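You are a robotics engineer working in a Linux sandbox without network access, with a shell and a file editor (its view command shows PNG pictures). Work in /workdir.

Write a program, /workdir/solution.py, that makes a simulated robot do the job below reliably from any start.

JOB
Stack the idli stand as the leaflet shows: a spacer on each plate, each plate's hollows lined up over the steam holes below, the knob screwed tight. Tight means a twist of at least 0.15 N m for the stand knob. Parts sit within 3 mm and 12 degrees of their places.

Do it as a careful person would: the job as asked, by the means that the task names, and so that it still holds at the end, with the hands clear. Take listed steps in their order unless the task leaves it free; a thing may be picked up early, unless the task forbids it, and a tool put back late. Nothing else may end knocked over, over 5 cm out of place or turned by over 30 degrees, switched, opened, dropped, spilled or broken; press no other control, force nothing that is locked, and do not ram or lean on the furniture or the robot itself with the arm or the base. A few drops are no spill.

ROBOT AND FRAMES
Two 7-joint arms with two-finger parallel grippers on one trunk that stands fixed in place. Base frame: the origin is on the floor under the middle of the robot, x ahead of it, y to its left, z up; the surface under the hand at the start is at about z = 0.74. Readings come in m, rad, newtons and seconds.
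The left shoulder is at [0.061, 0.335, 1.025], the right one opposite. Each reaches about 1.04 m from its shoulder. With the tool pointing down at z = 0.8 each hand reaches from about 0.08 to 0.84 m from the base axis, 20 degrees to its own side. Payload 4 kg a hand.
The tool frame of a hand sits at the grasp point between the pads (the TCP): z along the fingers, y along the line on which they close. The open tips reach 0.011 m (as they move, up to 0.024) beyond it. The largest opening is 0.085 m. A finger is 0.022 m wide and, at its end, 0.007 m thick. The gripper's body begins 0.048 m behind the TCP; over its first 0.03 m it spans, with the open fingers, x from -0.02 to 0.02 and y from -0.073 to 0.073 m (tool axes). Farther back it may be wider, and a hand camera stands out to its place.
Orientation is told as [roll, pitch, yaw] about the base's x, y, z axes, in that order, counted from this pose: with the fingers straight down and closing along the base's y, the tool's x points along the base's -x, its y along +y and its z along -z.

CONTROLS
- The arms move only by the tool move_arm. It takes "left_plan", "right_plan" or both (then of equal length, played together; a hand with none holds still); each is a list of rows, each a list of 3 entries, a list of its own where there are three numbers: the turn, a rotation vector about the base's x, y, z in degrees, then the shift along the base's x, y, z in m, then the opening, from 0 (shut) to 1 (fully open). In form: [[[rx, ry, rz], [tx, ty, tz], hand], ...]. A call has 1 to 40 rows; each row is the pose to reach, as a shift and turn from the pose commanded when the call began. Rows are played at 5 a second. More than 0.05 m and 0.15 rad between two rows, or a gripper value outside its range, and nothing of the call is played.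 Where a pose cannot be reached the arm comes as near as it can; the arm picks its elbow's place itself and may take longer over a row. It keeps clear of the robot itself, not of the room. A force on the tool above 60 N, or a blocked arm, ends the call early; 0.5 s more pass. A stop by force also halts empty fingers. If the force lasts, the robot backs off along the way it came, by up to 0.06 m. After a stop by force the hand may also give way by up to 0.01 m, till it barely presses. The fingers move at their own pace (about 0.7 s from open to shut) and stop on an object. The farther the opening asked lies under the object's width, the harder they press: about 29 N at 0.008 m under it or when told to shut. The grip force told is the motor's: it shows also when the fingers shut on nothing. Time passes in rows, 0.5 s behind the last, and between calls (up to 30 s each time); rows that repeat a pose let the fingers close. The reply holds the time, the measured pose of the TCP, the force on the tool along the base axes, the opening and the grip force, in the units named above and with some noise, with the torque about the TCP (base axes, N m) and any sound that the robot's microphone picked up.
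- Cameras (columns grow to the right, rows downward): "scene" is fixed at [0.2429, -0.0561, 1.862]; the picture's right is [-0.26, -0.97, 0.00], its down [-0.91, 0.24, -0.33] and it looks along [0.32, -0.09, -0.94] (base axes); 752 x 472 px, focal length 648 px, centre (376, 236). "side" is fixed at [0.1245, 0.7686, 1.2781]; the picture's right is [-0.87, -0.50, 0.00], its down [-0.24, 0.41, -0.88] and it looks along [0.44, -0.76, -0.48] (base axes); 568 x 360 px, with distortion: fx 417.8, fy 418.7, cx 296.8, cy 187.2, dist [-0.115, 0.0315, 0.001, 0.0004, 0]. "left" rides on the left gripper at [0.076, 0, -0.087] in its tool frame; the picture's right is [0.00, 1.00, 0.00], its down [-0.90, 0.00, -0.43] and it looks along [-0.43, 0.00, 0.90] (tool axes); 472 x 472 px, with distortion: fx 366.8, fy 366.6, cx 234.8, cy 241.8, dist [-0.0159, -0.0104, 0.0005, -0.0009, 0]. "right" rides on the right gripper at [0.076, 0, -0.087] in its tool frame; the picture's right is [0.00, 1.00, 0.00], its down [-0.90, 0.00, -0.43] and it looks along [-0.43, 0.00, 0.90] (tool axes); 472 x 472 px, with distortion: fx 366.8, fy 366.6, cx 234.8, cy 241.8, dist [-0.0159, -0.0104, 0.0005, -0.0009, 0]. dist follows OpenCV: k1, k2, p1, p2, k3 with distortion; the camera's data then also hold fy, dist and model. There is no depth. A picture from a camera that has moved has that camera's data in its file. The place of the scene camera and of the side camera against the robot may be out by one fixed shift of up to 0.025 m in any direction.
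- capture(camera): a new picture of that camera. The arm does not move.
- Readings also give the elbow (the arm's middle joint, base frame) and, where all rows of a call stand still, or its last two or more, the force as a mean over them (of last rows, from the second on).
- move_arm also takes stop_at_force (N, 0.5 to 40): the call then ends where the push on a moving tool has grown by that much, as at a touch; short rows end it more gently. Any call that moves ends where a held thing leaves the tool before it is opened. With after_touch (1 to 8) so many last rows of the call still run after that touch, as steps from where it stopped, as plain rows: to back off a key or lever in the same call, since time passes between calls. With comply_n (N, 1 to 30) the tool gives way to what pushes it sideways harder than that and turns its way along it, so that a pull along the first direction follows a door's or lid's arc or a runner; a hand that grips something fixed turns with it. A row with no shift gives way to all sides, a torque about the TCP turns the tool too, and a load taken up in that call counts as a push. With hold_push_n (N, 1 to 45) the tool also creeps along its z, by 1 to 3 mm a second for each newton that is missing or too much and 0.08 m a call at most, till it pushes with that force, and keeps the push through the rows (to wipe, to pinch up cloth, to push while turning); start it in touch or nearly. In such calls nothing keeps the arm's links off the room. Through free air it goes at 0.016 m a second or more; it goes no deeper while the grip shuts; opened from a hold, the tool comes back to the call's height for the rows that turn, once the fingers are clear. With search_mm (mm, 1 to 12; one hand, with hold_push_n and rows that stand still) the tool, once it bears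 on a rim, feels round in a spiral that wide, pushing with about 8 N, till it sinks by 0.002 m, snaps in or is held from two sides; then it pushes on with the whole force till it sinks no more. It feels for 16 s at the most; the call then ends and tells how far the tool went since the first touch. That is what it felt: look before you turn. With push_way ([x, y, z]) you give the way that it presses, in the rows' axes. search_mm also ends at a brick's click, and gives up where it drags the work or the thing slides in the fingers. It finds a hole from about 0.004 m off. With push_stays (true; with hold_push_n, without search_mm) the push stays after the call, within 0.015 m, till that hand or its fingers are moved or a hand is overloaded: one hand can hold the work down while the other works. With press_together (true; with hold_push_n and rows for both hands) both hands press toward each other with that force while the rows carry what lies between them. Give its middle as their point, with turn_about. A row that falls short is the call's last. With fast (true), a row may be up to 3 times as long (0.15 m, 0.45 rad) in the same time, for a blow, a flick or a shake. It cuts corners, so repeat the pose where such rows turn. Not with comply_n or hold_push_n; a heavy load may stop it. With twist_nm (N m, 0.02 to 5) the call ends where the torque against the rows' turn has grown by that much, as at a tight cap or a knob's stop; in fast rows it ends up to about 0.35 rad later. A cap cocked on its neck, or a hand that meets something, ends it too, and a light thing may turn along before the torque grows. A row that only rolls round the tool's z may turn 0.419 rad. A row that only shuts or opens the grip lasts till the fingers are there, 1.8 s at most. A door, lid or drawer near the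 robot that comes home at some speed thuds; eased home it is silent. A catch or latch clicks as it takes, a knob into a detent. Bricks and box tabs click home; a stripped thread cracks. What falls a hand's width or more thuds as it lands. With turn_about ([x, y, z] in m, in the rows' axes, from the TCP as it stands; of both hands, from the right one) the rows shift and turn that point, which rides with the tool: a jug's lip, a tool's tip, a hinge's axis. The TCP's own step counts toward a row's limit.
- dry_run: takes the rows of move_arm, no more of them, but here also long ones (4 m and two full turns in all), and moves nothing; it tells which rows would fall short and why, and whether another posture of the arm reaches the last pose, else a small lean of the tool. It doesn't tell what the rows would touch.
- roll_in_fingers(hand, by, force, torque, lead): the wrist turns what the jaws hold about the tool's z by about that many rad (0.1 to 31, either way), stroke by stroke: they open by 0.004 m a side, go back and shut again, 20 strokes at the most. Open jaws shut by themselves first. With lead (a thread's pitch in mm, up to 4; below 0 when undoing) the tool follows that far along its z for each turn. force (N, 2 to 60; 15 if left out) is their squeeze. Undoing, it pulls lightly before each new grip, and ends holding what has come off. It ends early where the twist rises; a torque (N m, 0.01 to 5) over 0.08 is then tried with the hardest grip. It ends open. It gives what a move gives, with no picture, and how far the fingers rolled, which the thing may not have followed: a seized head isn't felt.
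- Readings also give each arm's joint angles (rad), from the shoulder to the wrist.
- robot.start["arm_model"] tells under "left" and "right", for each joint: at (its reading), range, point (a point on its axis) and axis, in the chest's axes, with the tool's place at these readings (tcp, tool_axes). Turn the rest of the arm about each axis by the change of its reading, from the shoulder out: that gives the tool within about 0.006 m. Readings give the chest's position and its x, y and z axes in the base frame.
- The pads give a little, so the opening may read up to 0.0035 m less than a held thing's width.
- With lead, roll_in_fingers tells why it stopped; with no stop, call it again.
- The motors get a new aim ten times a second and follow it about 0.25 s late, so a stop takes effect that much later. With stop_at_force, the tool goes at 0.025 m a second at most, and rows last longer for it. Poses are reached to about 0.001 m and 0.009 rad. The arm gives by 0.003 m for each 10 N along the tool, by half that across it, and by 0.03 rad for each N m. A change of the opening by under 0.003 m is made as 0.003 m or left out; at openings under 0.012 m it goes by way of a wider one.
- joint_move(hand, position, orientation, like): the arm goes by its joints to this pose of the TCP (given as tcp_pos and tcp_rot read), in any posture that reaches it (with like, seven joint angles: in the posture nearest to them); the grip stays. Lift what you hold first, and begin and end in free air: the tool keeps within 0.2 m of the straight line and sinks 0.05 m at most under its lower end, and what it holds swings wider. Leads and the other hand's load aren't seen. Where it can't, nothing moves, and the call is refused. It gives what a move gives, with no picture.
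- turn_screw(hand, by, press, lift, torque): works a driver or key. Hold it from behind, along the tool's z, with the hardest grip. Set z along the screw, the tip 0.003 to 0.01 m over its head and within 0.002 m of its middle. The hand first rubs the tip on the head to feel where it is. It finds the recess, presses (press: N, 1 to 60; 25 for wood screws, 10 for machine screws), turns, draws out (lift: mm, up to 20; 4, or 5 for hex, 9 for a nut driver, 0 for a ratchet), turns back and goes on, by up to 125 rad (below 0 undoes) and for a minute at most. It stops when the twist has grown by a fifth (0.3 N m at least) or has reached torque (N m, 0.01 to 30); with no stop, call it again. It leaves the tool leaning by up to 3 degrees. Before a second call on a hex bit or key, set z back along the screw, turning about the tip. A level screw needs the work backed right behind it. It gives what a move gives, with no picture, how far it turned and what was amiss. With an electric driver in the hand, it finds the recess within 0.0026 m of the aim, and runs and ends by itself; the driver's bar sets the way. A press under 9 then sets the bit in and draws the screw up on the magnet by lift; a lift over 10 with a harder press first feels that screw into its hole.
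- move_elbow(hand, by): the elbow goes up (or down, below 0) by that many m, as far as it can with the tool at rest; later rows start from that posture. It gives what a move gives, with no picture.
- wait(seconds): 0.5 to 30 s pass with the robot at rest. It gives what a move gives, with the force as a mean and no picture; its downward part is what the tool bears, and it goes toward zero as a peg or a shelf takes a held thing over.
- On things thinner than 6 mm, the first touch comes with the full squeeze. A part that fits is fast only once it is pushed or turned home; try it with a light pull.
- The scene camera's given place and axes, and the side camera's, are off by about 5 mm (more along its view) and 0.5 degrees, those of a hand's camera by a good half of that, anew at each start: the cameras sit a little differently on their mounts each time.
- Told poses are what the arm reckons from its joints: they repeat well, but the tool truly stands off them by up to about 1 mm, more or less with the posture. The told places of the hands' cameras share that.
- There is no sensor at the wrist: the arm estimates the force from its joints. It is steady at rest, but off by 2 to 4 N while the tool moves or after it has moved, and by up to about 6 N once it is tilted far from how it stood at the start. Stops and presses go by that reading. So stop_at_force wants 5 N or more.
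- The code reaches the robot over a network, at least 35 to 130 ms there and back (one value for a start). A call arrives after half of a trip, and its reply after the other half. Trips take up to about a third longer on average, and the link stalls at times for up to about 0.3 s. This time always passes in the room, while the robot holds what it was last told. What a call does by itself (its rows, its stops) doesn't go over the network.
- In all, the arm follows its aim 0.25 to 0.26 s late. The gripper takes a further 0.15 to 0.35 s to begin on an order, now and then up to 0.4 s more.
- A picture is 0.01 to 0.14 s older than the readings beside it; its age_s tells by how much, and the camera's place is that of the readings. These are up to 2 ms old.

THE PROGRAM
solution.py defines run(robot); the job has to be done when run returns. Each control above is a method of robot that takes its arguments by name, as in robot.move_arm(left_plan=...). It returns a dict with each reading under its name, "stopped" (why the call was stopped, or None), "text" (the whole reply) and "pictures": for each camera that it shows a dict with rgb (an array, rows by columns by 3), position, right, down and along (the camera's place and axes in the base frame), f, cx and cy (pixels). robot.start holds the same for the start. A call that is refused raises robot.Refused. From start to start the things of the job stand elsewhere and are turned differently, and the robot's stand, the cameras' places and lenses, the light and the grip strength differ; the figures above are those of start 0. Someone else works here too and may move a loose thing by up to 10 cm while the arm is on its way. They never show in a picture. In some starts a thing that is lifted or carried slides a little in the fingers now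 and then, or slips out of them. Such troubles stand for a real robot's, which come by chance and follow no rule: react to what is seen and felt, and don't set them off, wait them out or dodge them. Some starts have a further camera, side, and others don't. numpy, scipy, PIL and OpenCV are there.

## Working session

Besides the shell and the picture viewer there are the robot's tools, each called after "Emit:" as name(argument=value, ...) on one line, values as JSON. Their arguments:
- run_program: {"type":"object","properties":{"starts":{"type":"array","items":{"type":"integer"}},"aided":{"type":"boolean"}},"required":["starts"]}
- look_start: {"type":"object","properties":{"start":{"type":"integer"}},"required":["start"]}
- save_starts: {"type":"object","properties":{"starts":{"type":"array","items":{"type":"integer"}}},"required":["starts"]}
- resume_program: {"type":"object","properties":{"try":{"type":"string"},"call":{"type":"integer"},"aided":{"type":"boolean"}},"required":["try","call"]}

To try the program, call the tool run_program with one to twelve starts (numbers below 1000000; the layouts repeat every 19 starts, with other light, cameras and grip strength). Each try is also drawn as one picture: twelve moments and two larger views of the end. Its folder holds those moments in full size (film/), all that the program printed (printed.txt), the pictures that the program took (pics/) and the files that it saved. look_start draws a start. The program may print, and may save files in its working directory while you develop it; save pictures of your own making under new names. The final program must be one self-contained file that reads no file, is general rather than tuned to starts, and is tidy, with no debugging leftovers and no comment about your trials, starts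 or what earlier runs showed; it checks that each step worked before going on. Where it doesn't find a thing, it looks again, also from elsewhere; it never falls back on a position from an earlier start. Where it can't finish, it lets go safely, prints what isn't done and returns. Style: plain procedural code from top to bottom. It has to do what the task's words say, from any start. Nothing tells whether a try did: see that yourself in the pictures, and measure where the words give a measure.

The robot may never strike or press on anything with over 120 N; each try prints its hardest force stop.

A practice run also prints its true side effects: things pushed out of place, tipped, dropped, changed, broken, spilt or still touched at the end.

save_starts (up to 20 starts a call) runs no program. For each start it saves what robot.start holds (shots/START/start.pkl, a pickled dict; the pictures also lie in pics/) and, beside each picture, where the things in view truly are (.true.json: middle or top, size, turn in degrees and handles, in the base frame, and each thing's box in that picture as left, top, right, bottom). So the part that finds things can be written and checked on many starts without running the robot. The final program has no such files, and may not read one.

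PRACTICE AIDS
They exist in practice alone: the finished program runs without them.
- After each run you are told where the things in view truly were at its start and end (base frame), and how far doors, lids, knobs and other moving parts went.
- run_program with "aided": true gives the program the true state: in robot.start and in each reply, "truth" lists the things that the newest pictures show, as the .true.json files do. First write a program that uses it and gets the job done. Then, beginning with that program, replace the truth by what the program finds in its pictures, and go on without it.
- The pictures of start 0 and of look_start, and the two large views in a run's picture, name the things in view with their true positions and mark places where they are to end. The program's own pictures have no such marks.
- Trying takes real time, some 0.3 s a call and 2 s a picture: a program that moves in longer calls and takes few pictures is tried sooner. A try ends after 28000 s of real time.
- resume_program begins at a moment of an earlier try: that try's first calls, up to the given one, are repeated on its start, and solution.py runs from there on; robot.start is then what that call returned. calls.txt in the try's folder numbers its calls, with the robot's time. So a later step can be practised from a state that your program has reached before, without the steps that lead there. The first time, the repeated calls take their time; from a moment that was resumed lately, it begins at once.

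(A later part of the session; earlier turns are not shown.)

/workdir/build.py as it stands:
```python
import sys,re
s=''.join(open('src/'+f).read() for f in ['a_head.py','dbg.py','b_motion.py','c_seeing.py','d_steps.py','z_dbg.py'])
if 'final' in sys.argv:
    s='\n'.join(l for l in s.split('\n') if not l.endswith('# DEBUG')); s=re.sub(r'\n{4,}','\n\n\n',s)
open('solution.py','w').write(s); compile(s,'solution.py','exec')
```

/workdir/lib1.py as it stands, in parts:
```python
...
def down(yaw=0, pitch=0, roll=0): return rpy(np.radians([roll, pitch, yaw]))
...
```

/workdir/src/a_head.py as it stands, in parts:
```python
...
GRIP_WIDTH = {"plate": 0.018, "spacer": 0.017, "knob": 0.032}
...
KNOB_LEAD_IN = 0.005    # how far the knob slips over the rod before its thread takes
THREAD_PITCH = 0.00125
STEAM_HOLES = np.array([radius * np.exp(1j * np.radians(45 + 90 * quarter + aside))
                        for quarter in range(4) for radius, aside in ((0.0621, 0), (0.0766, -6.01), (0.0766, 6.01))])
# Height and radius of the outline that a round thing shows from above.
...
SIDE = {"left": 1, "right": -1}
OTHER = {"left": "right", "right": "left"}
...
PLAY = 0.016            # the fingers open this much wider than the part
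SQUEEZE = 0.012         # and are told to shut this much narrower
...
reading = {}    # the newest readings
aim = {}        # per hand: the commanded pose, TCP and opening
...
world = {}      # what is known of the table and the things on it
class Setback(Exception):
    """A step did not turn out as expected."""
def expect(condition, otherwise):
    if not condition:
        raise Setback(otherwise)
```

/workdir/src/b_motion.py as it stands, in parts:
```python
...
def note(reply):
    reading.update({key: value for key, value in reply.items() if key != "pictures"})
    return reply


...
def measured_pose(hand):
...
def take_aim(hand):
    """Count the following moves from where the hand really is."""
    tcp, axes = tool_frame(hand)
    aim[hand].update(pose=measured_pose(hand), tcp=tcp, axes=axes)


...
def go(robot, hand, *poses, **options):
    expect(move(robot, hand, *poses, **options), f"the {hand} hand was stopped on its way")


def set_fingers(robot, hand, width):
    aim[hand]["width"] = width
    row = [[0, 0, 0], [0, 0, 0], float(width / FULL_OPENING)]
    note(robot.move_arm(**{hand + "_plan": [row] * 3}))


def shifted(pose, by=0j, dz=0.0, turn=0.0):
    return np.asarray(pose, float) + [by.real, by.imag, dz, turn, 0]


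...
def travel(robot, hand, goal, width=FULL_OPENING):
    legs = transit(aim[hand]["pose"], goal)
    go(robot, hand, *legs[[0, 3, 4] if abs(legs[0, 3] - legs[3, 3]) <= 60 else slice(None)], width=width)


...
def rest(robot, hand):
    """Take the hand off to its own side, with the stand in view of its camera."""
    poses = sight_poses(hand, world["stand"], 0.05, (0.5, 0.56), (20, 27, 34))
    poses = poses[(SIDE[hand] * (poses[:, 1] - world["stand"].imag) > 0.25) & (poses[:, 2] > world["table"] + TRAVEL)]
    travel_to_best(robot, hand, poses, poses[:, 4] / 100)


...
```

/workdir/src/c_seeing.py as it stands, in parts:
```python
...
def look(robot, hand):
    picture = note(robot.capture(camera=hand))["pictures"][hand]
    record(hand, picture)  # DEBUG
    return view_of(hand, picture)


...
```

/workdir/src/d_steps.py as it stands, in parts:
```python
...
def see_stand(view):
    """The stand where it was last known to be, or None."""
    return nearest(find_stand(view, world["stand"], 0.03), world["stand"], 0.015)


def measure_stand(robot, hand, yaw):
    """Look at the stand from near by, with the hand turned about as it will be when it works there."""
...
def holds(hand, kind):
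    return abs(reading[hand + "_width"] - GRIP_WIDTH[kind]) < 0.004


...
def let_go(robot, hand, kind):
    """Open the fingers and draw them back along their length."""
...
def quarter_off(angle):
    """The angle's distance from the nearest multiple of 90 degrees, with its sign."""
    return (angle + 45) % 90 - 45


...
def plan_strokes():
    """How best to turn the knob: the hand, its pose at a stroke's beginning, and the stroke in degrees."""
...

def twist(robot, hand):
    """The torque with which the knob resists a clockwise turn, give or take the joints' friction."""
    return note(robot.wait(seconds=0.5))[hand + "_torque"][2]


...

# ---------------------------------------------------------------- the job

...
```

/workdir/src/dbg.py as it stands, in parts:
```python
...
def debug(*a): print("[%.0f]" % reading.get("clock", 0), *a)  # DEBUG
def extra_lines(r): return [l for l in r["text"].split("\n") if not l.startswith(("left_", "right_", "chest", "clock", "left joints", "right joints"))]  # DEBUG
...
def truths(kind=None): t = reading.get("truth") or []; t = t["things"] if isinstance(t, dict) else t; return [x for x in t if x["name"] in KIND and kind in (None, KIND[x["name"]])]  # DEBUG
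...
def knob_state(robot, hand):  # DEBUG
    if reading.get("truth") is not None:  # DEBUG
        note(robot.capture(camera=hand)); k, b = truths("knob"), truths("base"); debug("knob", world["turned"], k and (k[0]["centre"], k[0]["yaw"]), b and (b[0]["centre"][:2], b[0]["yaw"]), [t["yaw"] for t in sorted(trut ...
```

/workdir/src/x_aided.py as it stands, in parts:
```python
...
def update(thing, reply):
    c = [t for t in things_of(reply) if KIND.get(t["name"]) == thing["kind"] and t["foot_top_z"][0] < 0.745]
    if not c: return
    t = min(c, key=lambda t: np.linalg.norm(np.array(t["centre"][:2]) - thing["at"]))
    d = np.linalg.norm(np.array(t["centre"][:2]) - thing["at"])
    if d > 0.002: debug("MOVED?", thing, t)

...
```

```bash
cd /workdir && sed -n 332,342p runs/013_start3/calls.txt; cat > src/x_press.py <<'EOF'
def run(robot):
    note(robot.start); hand = "left"
    world.update(table=0.7405, stacked=9, turned=0)
    for h in SIDE:
        aim[h] = {"pose": np.zeros(5), "width": reading[h + "_width"]}
        take_aim(h)
    def st(tag):
        r = note(robot.capture(camera=hand)); k, b = truths("knob"), truths("base")
        debug(tag, np.round(measured_pose(hand), 4), reading[hand + "_ft_force"], reading[hand + "_torque"], reading[hand + "_width"], reading[hand + "_grip_force"], k and (k[0]["centre"], k[0]["yaw"]), b and (b[0]["centre"][:2], b[0]["yaw"]), k and b and (k[0]["yaw"] - b[0]["yaw"]) % 360)
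    def rd(tag): debug(tag, np.round(measured_pose(hand), 4), reading[hand + "_ft_force"], reading[hand + "_torque"], reading[hand + "_width"], extra_lines(reading))
    aim[hand]["pose"][3] = -30
    take_aim(hand)
    st("start")
    p = aim[hand]["pose"].copy(); p[3] = 240; p[4] = 0; p[2] = 0.9125 - 0.0056
    go(robot, hand, p)
    set_fingers(robot, hand, 0.02); st("gripped")
    for d in (3, 6, 9, 12, 15, 18):
        go(robot, hand, shifted(p, dz=-d / 1000), pace=0.003, pressing=True); rd("press %d" % d)
        if reading[hand + "_ft_force"][2] > 28: break
    note(robot.wait(seconds=2)); rd("wait")
    for t in range(30, 271, 30):
        go(robot, hand, shifted(p, dz=-d / 1000, turn=-t), pressing=True); rd("turn %d" % t)
    st("end")
EOF
cat src/a_head.py src/dbg.py src/b_motion.py src/c_seeing.py src/x_press.py > solution.py
```

```text
332 609.2 s capture
333 613.5 s move_arm
334 617.7 s move_arm
335 619.5 s move_arm
336 623.9 s move_arm
337 628.1 s move_arm
338 629.7 s move_arm
339 629.7 s capture
340 634.1 s move_arm
341 638.3 s move_arm
342 640.1 s move_arm
```

Emit:
resume_program(try="013_start3", call=339, aided=true)

```text
start 3: the program ran to its end; ended at 667 s after 22 calls; force stops 0; side effects: idli knob is still touched; picture: runs/014_start3/film.png
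truly, at the start (base frame, m): idli stand base middle [0.495, -0.038, 0.824], turned 91.0 degrees; idli plate middle [0.535, 0.148, 0.754], turned 88.0 degrees; plate spacer middle [0.357, -0.119, 0.748], turned -52.0 degrees; idli plate middle [0.55, -0.25, 0.754], turned 65.0 degrees; plate spacer middle [0.297, -0.279, 0.748], turned -135.0 degrees; idli plate middle [0.418, 0.41, 0.754], turned 59.0 degrees; plate spacer middle [0.369, -0.173, 0.748], turned 0.0 degrees; idli plate middle [0.471, -0.463, 0.754], turned 116.0 degrees; plate spacer middle [0.639, -0.085, 0.748], turned 13.0 degrees; stand knob middle [0.328, 0.014, 0.755], turned -134.0 degrees; idli stand leaflet middle [0.815, -0.051, 0.873], turned -98.0 degrees
truly, at the end (base frame, m): idli stand base middle [0.497, -0.041, 0.824], turned 91.0 degrees; idli plate middle [0.497, -0.041, 0.77], turned 88.0 degrees; plate spacer middle [0.498, -0.041, 0.792], turned -53.0 degrees; idli plate middle [0.497, -0.041, 0.802], turned 43.0 degrees; plate spacer middle [0.497, -0.041, 0.856], turned -165.0 degrees; idli plate middle [0.497, -0.041, 0.866], turned 43.0 degrees; plate spacer middle [0.497, -0.041, 0.824], turned -3.0 degrees; idli plate middle [0.497, -0.041, 0.834], turned 88.0 degrees; plate spacer middle [0.497, -0.041, 0.888], turned 43.0 degrees; stand knob middle [0.497, -0.041, 0.912], turned 106.0 degrees; idli stand leaflet middle [0.815, -0.051, 0.873], turned -98.0 degrees
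[630] start [  0.4953  -0.0392   0.9067 -30.0226  -0.1146] [-1.1, 1.0, -0.1] [0.06, -0.01, 0.24] 0.0481 0.0 ([0.495, -0.039, 0.913], 16.0) ([0.495, -0.039], 91.0) 285.0
[640] gripped [  0.4953  -0.0395   0.9065 240.0226   0.1146] [-2.3, 1.0, 0.0] [-0.05, 0.0, -0.03] 0.0314 33.3 ([0.495, -0.039, 0.913], 16.0) ([0.495, -0.039], 91.0) 285.0
[642] press 3 [  0.4954  -0.0395   0.9065 240.0224   0.1146] [-4.0, 0.5, 3.0] [-0.01, 0.04, 0.0] 0.0314 []
[643] press 6 [  0.4956  -0.0395   0.9065 240.0224   0.1146] [-4.9, 1.2, 7.6] [0.05, 0.13, 0.0] 0.0314 []
[644] press 9 [  0.4956  -0.0396   0.9065 240.0226   0.1146] [-4.9, 2.6, 11.9] [0.09, 0.19, -0.03] 0.0314 []
[646] press 12 [  0.4957  -0.0396   0.9065 240.0226   0.1146] [-5.8, 3.3, 16.3] [0.14, 0.26, -0.02] 0.0314 []
[647] press 15 [  0.4958  -0.0397   0.9065 240.023    0.1719] [-5.6, 2.7, 20.4] [0.18, 0.31, -0.01] 0.0314 []
[648] press 18 [  0.4959  -0.0397   0.9064 240.024    0.2292] [-7.0, 3.9, 24.8] [0.17, 0.29, 0.0] 0.0314 []
[651] wait [  0.4963  -0.0397   0.9064 240.024    0.2292] [-7.1, 3.9, 24.8] [0.14, 0.28, -0.01] 0.0314 []
[653] turn 30 [  0.4963  -0.0398   0.9062 210.2275  -0.1146] [-6.3, 4.4, 25.4] [0.15, 0.16, -0.11] 0.0314 []
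[655] turn 60 [  0.4965  -0.0398   0.906  179.9715  -0.5157] [-7.5, 4.6, 23.3] [0.0, -0.05, 0.01] 0.0314 []
[656] turn 90 [  0.4964  -0.04     0.9058 150.0536  -0.8022] [-7.2, 5.4, 25.0] [0.19, -0.04, 0.06] 0.0314 []
[658] turn 120 [  0.4967  -0.0399   0.9056 119.9792  -0.9167] [-4.8, 2.3, 22.9] [0.12, 0.11, 0.03] 0.0311 []
[660] turn 150 [ 0.497  -0.0402  0.9054 90.1856 -0.4011] [-4.4, 3.4, 23.6] [0.02, 0.2, 0.06] 0.0311 []
[662] turn 180 [ 0.4972 -0.0402  0.9051 60.2752 -0.    ] [-4.5, 4.0, 23.9] [-0.2, -0.1, -0.13] 0.0311 []
[664] turn 210 [ 0.4973 -0.0403  0.9049 30.192   0.2865] [-4.5, 3.8, 23.7] [-0.31, -0.08, 0.07] 0.0311 []
[665] turn 240 [ 0.4972 -0.0405  0.9047  0.1106  0.8022] [-3.2, 3.2, 24.6] [-0.05, -0.01, 0.04] 0.0311 []
[667] turn 270 [  0.4972  -0.0405   0.9043 -29.7938   0.9167] [-3.5, 3.4, 23.3] [-0.32, -0.02, -0.04] 0.0311 []
[667] end [  0.4972  -0.0405   0.9043 -29.7938   0.9167] [-3.5, 3.4, 23.3] [-0.32, -0.02, -0.04] 0.0311 32.8 ([0.497, -0.041, 0.912], 106.0) ([0.497, -0.041], 91.0) 15.0
```

```bash
cd /workdir && python - <<'EOF'
s=open('src/x_press.py').read()
i=s.index('    set_fingers(robot, hand, 0.02); st("gripped")')
s=s[:i]+'''    def tw(): return note(robot.wait(seconds=0.5))[hand + "_torque"][2]
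    def stroke(deg, F):
        go(robot, hand, p)
        set_fingers(robot, hand, 0.02)
        for d in np.arange(0.006, 0.04, 0.003):
            go(robot, hand, shifted(p, dz=-d), pace=0.003, pressing=True)
            if reading[hand + "_ft_force"][2] > F: break
        t0 = tw()
        go(robot, hand, shifted(p, dz=-d, turn=-deg), pressing=True)
        loaded = tw(); rd("loaded")
        go(robot, hand, shifted(p, turn=-deg), pace=0.003, pressing=True)
        l2 = tw()
        set_fingers(robot, hand, 0.048)
        t1 = tw()
        st("stroke %d: before %.2f loaded %.2f unpressed %.2f open %.2f given %.2f" % (deg, t0, loaded, l2, t1, loaded - t1))
    stroke(270, 5); p[2] -= 0.001
    stroke(210, 5); p[2] -= 0.0007
    for k in range(14): stroke(20, 22 if k < 8 else 35)
'''
open('src/x_press.py','w').write(s)
EOF
cat src/a_head.py src/dbg.py src/b_motion.py src/c_seeing.py src/x_press.py > solution.py
```

```text
(no output)
```

Emit:
resume_program(try="013_start3", call=339, aided=true)

```text
start 3: the program ran to its end; ended at 1017 s after 263 calls; force stops 0; side effects: none; picture: runs/015_start3/film.png
truly, at the start (base frame, m): idli stand base middle [0.495, -0.038, 0.824], turned 91.0 degrees; idli plate middle [0.535, 0.148, 0.754], turned 88.0 degrees; plate spacer middle [0.357, -0.119, 0.748], turned -52.0 degrees; idli plate middle [0.55, -0.25, 0.754], turned 65.0 degrees; plate spacer middle [0.297, -0.279, 0.748], turned -135.0 degrees; idli plate middle [0.418, 0.41, 0.754], turned 59.0 degrees; plate spacer middle [0.369, -0.173, 0.748], turned 0.0 degrees; idli plate middle [0.471, -0.463, 0.754], turned 116.0 degrees; plate spacer middle [0.639, -0.085, 0.748], turned 13.0 degrees; stand knob middle [0.328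, 0.014, 0.755], turned -134.0 degrees; idli stand leaflet middle [0.815, -0.051, 0.873], turned -98.0 degrees
truly, at the end (base frame, m): idli stand base middle [0.5, -0.033, 0.824], turned 68.0 degrees; idli plate middle [0.5, -0.034, 0.77], turned 66.0 degrees; idli plate middle [0.5, -0.033, 0.802], turned 20.0 degrees; idli plate middle [0.5, -0.033, 0.866], turned 20.0 degrees; idli plate middle [0.5, -0.033, 0.834], turned 65.0 degrees; plate spacer middle [0.5, -0.033, 0.888], turned 19.0 degrees; stand knob middle [0.5, -0.033, 0.911], turned 108.0 degrees; idli stand leaflet middle [0.815, -0.051, 0.873], turned -98.0 degrees
1] [0.17, 0.05, -0.28] 0.0481 0.0 ([0.496, -0.039, 0.911], 131.0) ([0.496, -0.039], 85.0) 46.0
[842] loaded [  0.4964  -0.0404   0.9032 220.7117  -0.2292] [-1.8, 3.0, 19.6] [-0.22, -0.05, 0.29] 0.0314 []
[850] stroke 20: before -0.13 loaded 0.29 unpressed -0.09 open -0.03 given 0.32 [  0.495   -0.0391   0.9052 220.1985  -0.1146] [-1.8, 1.2, 1.2] [-0.18, -0.09, -0.03] 0.0477 0.0 ([0.495, -0.037, 0.911], 125.0) ([0.495, -0.037], 82.0) 43.0
[866] loaded [  0.4967  -0.0403   0.8987 220.3667  -0.2865] [-3.4, 4.5, 24.2] [0.18, 0.05, 0.29] 0.0311 []
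[873] stroke 20: before -0.05 loaded 0.29 unpressed 0.08 open 0.08 given 0.21 [  0.4952  -0.0397   0.905  220.141    0.1146] [-2.1, 0.6, -0.1] [-0.09, -0.32, 0.08] 0.0477 0.1 ([0.496, -0.037, 0.911], 122.0) ([0.496, -0.037], 79.0) 43.0
[890] loaded [  0.4958  -0.0406   0.8986 220.3085  -0.4011] [-6.8, 4.7, 24.9] [0.25, -0.01, 0.02] 0.0311 []
[896] stroke 20: before -0.03 loaded 0.02 unpressed -0.30 open 0.01 given 0.01 [  0.4948  -0.0391   0.9051 220.0837  -0.    ] [-1.5, 1.0, 0.3] [0.14, -0.03, 0.01] 0.0477 0.1 ([0.497, -0.036, 0.911], 120.0) ([0.497, -0.036], 78.0) 42.0
[915] loaded [  0.4954  -0.0403   0.8953 220.3089  -0.4011] [-8.1, 5.7, 25.9] [0.15, 0.0, 0.14] 0.0311 []
[922] stroke 20: before -0.17 loaded 0.14 unpressed -0.12 open -0.03 given 0.17 [  0.4953  -0.0392   0.9054 220.0837  -0.1146] [-1.4, 0.6, -0.2] [-0.06, -0.1, -0.03] 0.0477 0.1 ([0.498, -0.036, 0.911], 119.0) ([0.498, -0.036], 77.0) 42.0
[946] loaded [  0.4946  -0.0406   0.876  220.3119  -0.1146] [-4.3, 2.0, 15.4] [0.18, -0.27, 0.0] 0.034 []
[953] stroke 20: before 0.01 loaded 0.00 unpressed -0.16 open 0.01 given -0.01 [  0.4954  -0.0394   0.9053 220.1983  -0.    ] [-1.4, 0.8, -0.2] [-0.1, -0.1, 0.01] 0.0485 0.1 ([0.497, -0.033, 0.911], 118.0) ([0.497, -0.033], 77.0) 41.0
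[977] loaded [  0.498   -0.0405   0.8744 220.0236  -0.4011] [-0.2, 0.2, 12.2] [0.21, -0.12, 0.05] 0.0333 []
[985] stroke 20: before 0.02 loaded 0.05 unpressed -0.18 open -0.09 given 0.14 [  0.4955  -0.0391   0.905  219.9688   0.1146] [-0.8, 1.2, -1.0] [-0.02, -0.04, -0.09] 0.0481 0.1 ([0.497, -0.032, 0.911], 112.0) ([0.497, -0.032], 72.0) 40.0
[1009] loaded [  0.497   -0.0401   0.8758 220.1957  -0.5157] [-3.4, 1.5, 14.1] [0.29, -0.33, 0.3] 0.034 []
[1016] stroke 20: before 0.11 loaded 0.30 unpressed -0.10 open -0.11 given 0.41 [  0.4954  -0.0392   0.905  220.0264  -0.    ] [-0.5, 0.8, -0.6] [-0.02, 0.11, -0.11] 0.0485 0.0 ([0.5, -0.033, 0.911], 108.0) ([0.5, -0.033], 68.0) 40.0
```

```bash
cd /workdir && cut -c1-290 runs/015_start3/printed.txt
```

```text
[630] start [  0.4952  -0.0392   0.9068 -29.9653  -0.1146] [-1.1, 1.0, -0.1] [0.06, -0.01, 0.24] 0.0481 0.0 ([0.495, -0.039, 0.913], 16.0) ([0.495, -0.039], 91.0) 285.0
[653] loaded [  0.4956  -0.0394   0.9066 -30.0807   0.2292] [-2.0, 2.4, 8.7] [-0.2, -0.08, 0.06] 0.0314 []
[658] stroke 270: before -0.17 loaded 0.06 unpressed 0.05 open 0.01 given 0.05 [  0.4955  -0.0393   0.9066 -30.0803   0.    ] [-1.0, 1.1, -0.7] [-0.14, -0.07, 0.01] 0.0481 0.0 ([0.495, -0.04, 0.912], 106.0) ([0.495, -0.04], 91.0) 15.0
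[680] loaded [ 0.496  -0.0391  0.9057 30.3095  0.1146] [0.9, 0.9, 9.5] [0.14, 0.07, 0.03] 0.0314 []
[685] stroke 210: before -0.10 loaded 0.03 unpressed 0.05 open 0.03 given 0.00 [ 0.4957 -0.0392  0.9057 30.195   0.0573] [-1.2, 1.1, -0.4] [0.06, -0.06, 0.03] 0.0481 0.0 ([0.495, -0.04, 0.912], -104.0) ([0.495, -0.04], 91.0) 165.0
[705] loaded [  0.4958  -0.0398   0.9049 219.9667  -0.1719] [-5.7, 4.5, 27.4] [0.06, 0.25, -0.11] 0.0314 []
[711] stroke 20: before -0.07 loaded -0.11 unpressed -0.13 open -0.01 given -0.10 [  0.4951  -0.0389   0.905  220.0271  -0.2292] [-2.0, 0.7, 1.0] [0.08, -0.09, -0.01] 0.0481 0.1 ([0.496, -0.04, 0.911], -124.0) ([0.496, -0.04], 91.0) 145.0
[725] loaded [  0.4958  -0.04     0.9044 220.3681  -0.1719] [-3.7, 3.4, 24.7] [0.03, 0.19, 0.06] 0.0314 []
[732] stroke 20: before -0.09 loaded 0.06 unpressed 0.06 open 0.02 given 0.04 [  0.4955  -0.0393   0.9054 219.7965  -0.2292] [-0.7, 0.7, 0.1] [-0.01, 0.02, 0.02] 0.0477 0.1 ([0.495, -0.039, 0.911], -144.0) ([0.495, -0.039], 90.0) 126.0
[744] loaded [  0.4956  -0.0397   0.9056 220.1983  -0.    ] [-4.7, 3.5, 24.0] [0.12, 0.3, -0.04] 0.0314 []
[750] stroke 20: before 0.01 loaded -0.04 unpressed -0.06 open -0.13 given 0.09 [  0.4952  -0.0387   0.9044 220.0837  -0.    ] [-1.0, 0.3, -0.9] [-0.06, -0.05, -0.13] 0.0481 0.0 ([0.496, -0.04, 0.911], -164.0) ([0.496, -0.04], 90.0) 106.0
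[764] loaded [  0.4959  -0.0399   0.9051 220.3108  -0.2292] [-5.7, 3.8, 26.2] [0.06, 0.04, 0.16] 0.0314 []
[770] stroke 20: before 0.00 loaded 0.16 unpressed 0.08 open -0.07 given 0.23 [  0.4953  -0.0387   0.9053 220.1983  -0.2292] [-1.3, 1.0, -0.5] [-0.05, 0.0, -0.07] 0.0481 0.0 ([0.496, -0.04, 0.911], 177.0) ([0.496, -0.04], 90.0) 87.0
[783] loaded [  0.4959  -0.0399   0.905  220.7124  -0.1719] [-3.4, 2.4, 22.0] [0.14, 0.22, 0.04] 0.0311 []
[789] stroke 20: before -0.09 loaded 0.04 unpressed -0.12 open -0.13 given 0.17 [  0.4955  -0.0393   0.9051 220.0837  -0.    ] [0.0, 0.6, 0.3] [-0.03, 0.26, -0.13] 0.0481 0.0 ([0.495, -0.039, 0.911], 157.0) ([0.495, -0.039], 89.0) 68.0
[803] loaded [  0.4963  -0.0399   0.9043 220.48    -0.4011] [-4.1, 4.3, 26.5] [0.02, 0.25, 0.25] 0.0314 []
[809] stroke 20: before 0.01 loaded 0.25 unpressed 0.05 open 0.00 given 0.25 [  0.4949  -0.0396   0.9053 220.0264   0.1146] [0.6, 0.7, 0.7] [-0.1, 0.26, 0.0] 0.0481 0.1 ([0.496, -0.039, 0.911], 142.0) ([0.496, -0.039], 88.0) 54.0
[823] loaded [  0.4967  -0.0401   0.9039 220.4848   0.    ] [-2.5, 2.2, 18.9] [0.18, -0.04, 0.26] 0.0314 []
[829] stroke 20: before 0.15 loaded 0.26 unpressed -0.17 open -0.28 given 0.54 [  0.4947  -0.0396   0.9052 220.0837   0.    ] [-0.9, 0.0, 0.1] [0.17, 0.05, -0.28] 0.0481 0.0 ([0.496, -0.039, 0.911], 131.0) ([0.496, -0.039], 85.0) 46.0
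[842] loaded [  0.4964  -0.0404   0.9032 220.7117  -0.2292] [-1.8, 3.0, 19.6] [-0.22, -0.05, 0.29] 0.0314 []
[850] stroke 20: before -0.13 loaded 0.29 unpressed -0.09 open -0.03 given 0.32 [  0.495   -0.0391   0.9052 220.1985  -0.1146] [-1.8, 1.2, 1.2] [-0.18, -0.09, -0.03] 0.0477 0.0 ([0.495, -0.037, 0.911], 125.0) ([0.495, -0.037], 82.0) 43.0
[866] loaded [  0.4967  -0.0403   0.8987 220.3667  -0.2865] [-3.4, 4.5, 24.2] [0.18, 0.05, 0.29] 0.0311 []
[873] stroke 20: before -0.05 loaded 0.29 unpressed 0.08 open 0.08 given 0.21 [  0.4952  -0.0397   0.905  220.141    0.1146] [-2.1, 0.6, -0.1] [-0.09, -0.32, 0.08] 0.0477 0.1 ([0.496, -0.037, 0.911], 122.0) ([0.496, -0.037], 79.0) 43.0
[890] loaded [  0.4958  -0.0406   0.8986 220.3085  -0.4011] [-6.8, 4.7, 24.9] [0.25, -0.01, 0.02] 0.0311 []
[896] stroke 20: before -0.03 loaded 0.02 unpressed -0.30 open 0.01 given 0.01 [  0.4948  -0.0391   0.9051 220.0837  -0.    ] [-1.5, 1.0, 0.3] [0.14, -0.03, 0.01] 0.0477 0.1 ([0.497, -0.036, 0.911], 120.0) ([0.497, -0.036], 78.0) 42.0
[915] loaded [  0.4954  -0.0403   0.8953 220.3089  -0.4011] [-8.1, 5.7, 25.9] [0.15, 0.0, 0.14] 0.0311 []
[922] stroke 20: before -0.17 loaded 0.14 unpressed -0.12 open -0.03 given 0.17 [  0.4953  -0.0392   0.9054 220.0837  -0.1146] [-1.4, 0.6, -0.2] [-0.06, -0.1, -0.03] 0.0477 0.1 ([0.498, -0.036, 0.911], 119.0) ([0.498, -0.036], 77.0) 42.0
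[946] loaded [  0.4946  -0.0406   0.876  220.3119  -0.1146] [-4.3, 2.0, 15.4] [0.18, -0.27, 0.0] 0.034 []
[953] stroke 20: before 0.01 loaded 0.00 unpressed -0.16 open 0.01 given -0.01 [  0.4954  -0.0394   0.9053 220.1983  -0.    ] [-1.4, 0.8, -0.2] [-0.1, -0.1, 0.01] 0.0485 0.1 ([0.497, -0.033, 0.911], 118.0) ([0.497, -0.033], 77.0) 41.0
[977] loaded [  0.498   -0.0405   0.8744 220.0236  -0.4011] [-0.2, 0.2, 12.2] [0.21, -0.12, 0.05] 0.0333 []
[985] stroke 20: before 0.02 loaded 0.05 unpressed -0.18 open -0.09 given 0.14 [  0.4955  -0.0391   0.905  219.9688   0.1146] [-0.8, 1.2, -1.0] [-0.02, -0.04, -0.09] 0.0481 0.1 ([0.497, -0.032, 0.911], 112.0) ([0.497, -0.032], 72.0) 40.0
[1009] loaded [  0.497   -0.0401   0.8758 220.1957  -0.5157] [-3.4, 1.5, 14.1] [0.29, -0.33, 0.3] 0.034 []
[1016] stroke 20: before 0.11 loaded 0.30 unpressed -0.10 open -0.11 given 0.41 [  0.4954  -0.0392   0.905  220.0264  -0.    ] [-0.5, 0.8, -0.6] [-0.02, 0.11, -0.11] 0.0485 0.0 ([0.5, -0.033, 0.911], 108.0) ([0.5, -0.033], 68.0) 40.0
```

```bash
cd /workdir && python - <<'EOF'
s=open('src/d_steps.py').read()
i=s.index('def twist(robot, hand):'); j=s.index('# ---------------------------------------------------------------- the job')
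s=s[:i]+'''def grip_knob(robot, hand, start):
    """Take the knob at the height to which it has been turned down.  Returns the hand's pose."""
    pose = shifted(start, dz=-min(world["turned"], RUN_DOWN + 240) / 360 * THREAD_PITCH)
    go(robot, hand, pose)
    set_fingers(robot, hand, GRIP_WIDTH["knob"] - SQUEEZE)
    expect(holds(hand, "knob"), "the knob is not on the rod")
    return pose


def pressed_stroke(robot, hand, pose, stroke, yaw, twists):
    """Turn the knob in small steps while pressing it down, so that the table holds the stand.
    Returns whether it got tight: its twist stays high, or it takes the pressed stand along."""
    pressed = shifted(pose, dz=-0.003)
    while reading[hand + "_ft_force"][2] < 15 and pressed[2] > pose[2] - 0.016:
        pressed = shifted(pressed, dz=-0.002)
        go(robot, hand, pressed, pressing=True)
    for turn in range(15, stroke + 1, 15):
        go(robot, hand, shifted(pressed, turn=-turn), pressing=True)
        world["turned"] += 15
        twists.append(reading[hand + "_torque"][2])
        rise = np.array(twists[-7:]) - np.median(twists[:-7])
        stand = rise[-2:].mean() > 0.1 and (see_stand(look(robot, hand)) or see_stand(look(robot, OTHER[hand])))
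        debug("step", world["turned"], reading[hand + "_ft_force"], round(rise[-1], 2), round(measured_pose(hand)[2], 4), stand and (round(quarter_off(yaw - stand["yaw"]), 1), len(stand["holes"])))  # DEBUG
        tight = rise.mean() > 0.24 or stand and quarter_off(yaw - stand["yaw"]) > 6 and rise[-3:].mean() > 0.17
        if tight:
            world["tight"] = rise[-3:].mean()
            break
    go(robot, hand, shifted(pose, turn=-turn), pace=0.003, pressing=True)
    return tight


def tighten_knob(robot):
    """Run the knob down the thread in strokes, then tighten it."""
    hand, start, stroke = plan_strokes()
    yaw = measure_stand(robot, hand, start[3])["yaw"]
    start[:2] = world["stand"].real, world["stand"].imag
    travel(robot, hand, shifted(start, dz=0.035), width=GRIP_WIDTH["knob"] + PLAY)
    go(robot, hand, start, pace=0.008)
    twists = [0.0] * 8
    while world["turned"] < RUN_DOWN + 1500:
        pose = grip_knob(robot, hand, start)
        if world["turned"] < RUN_DOWN:
            turn = min(stroke, RUN_DOWN - world["turned"])
            go(robot, hand, shifted(pose, dz=-turn / 360 * THREAD_PITCH, turn=-turn))
            world["turned"] += turn
            twists.append(reading[hand + "_torque"][2])
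        elif pressed_stroke(robot, hand, pose, stroke, yaw, twists):
            let_go(robot, hand, "knob")
            knob_state(robot, hand)  # DEBUG
            rest(robot, hand)
            return
        start[:2] = measured_pose(hand)[:2] if world["turned"] > RUN_DOWN else start[:2]
        set_fingers(robot, hand, GRIP_WIDTH["knob"] + PLAY)
        knob_state(robot, hand) if world["turned"] >= RUN_DOWN else 0  # DEBUG
    raise Setback("the knob does not get tight")


'''+s[j:]
open('src/d_steps.py','w').write(s)
s=open('src/a_head.py').read()
s=s.replace("THREAD_PITCH = 0.00125\n","THREAD_PITCH = 0.00125\nRUN_DOWN = 1890         # degrees that the knob turns before it nears the stack\n")
open('src/a_head.py','w').write(s)
s=open('src/dbg.py').read()
s=s.replace('''b and (b[0]["centre"][:2], b[0]["yaw"]), [t''','''b and (b[0]["centre"][:2], b[0]["yaw"]), "rel", k and b and (k[0]["yaw"] - b[0]["yaw"]) % 360, [t''')
open('src/dbg.py','w').write(s)
EOF
python build.py
```

```text
(no output)
```

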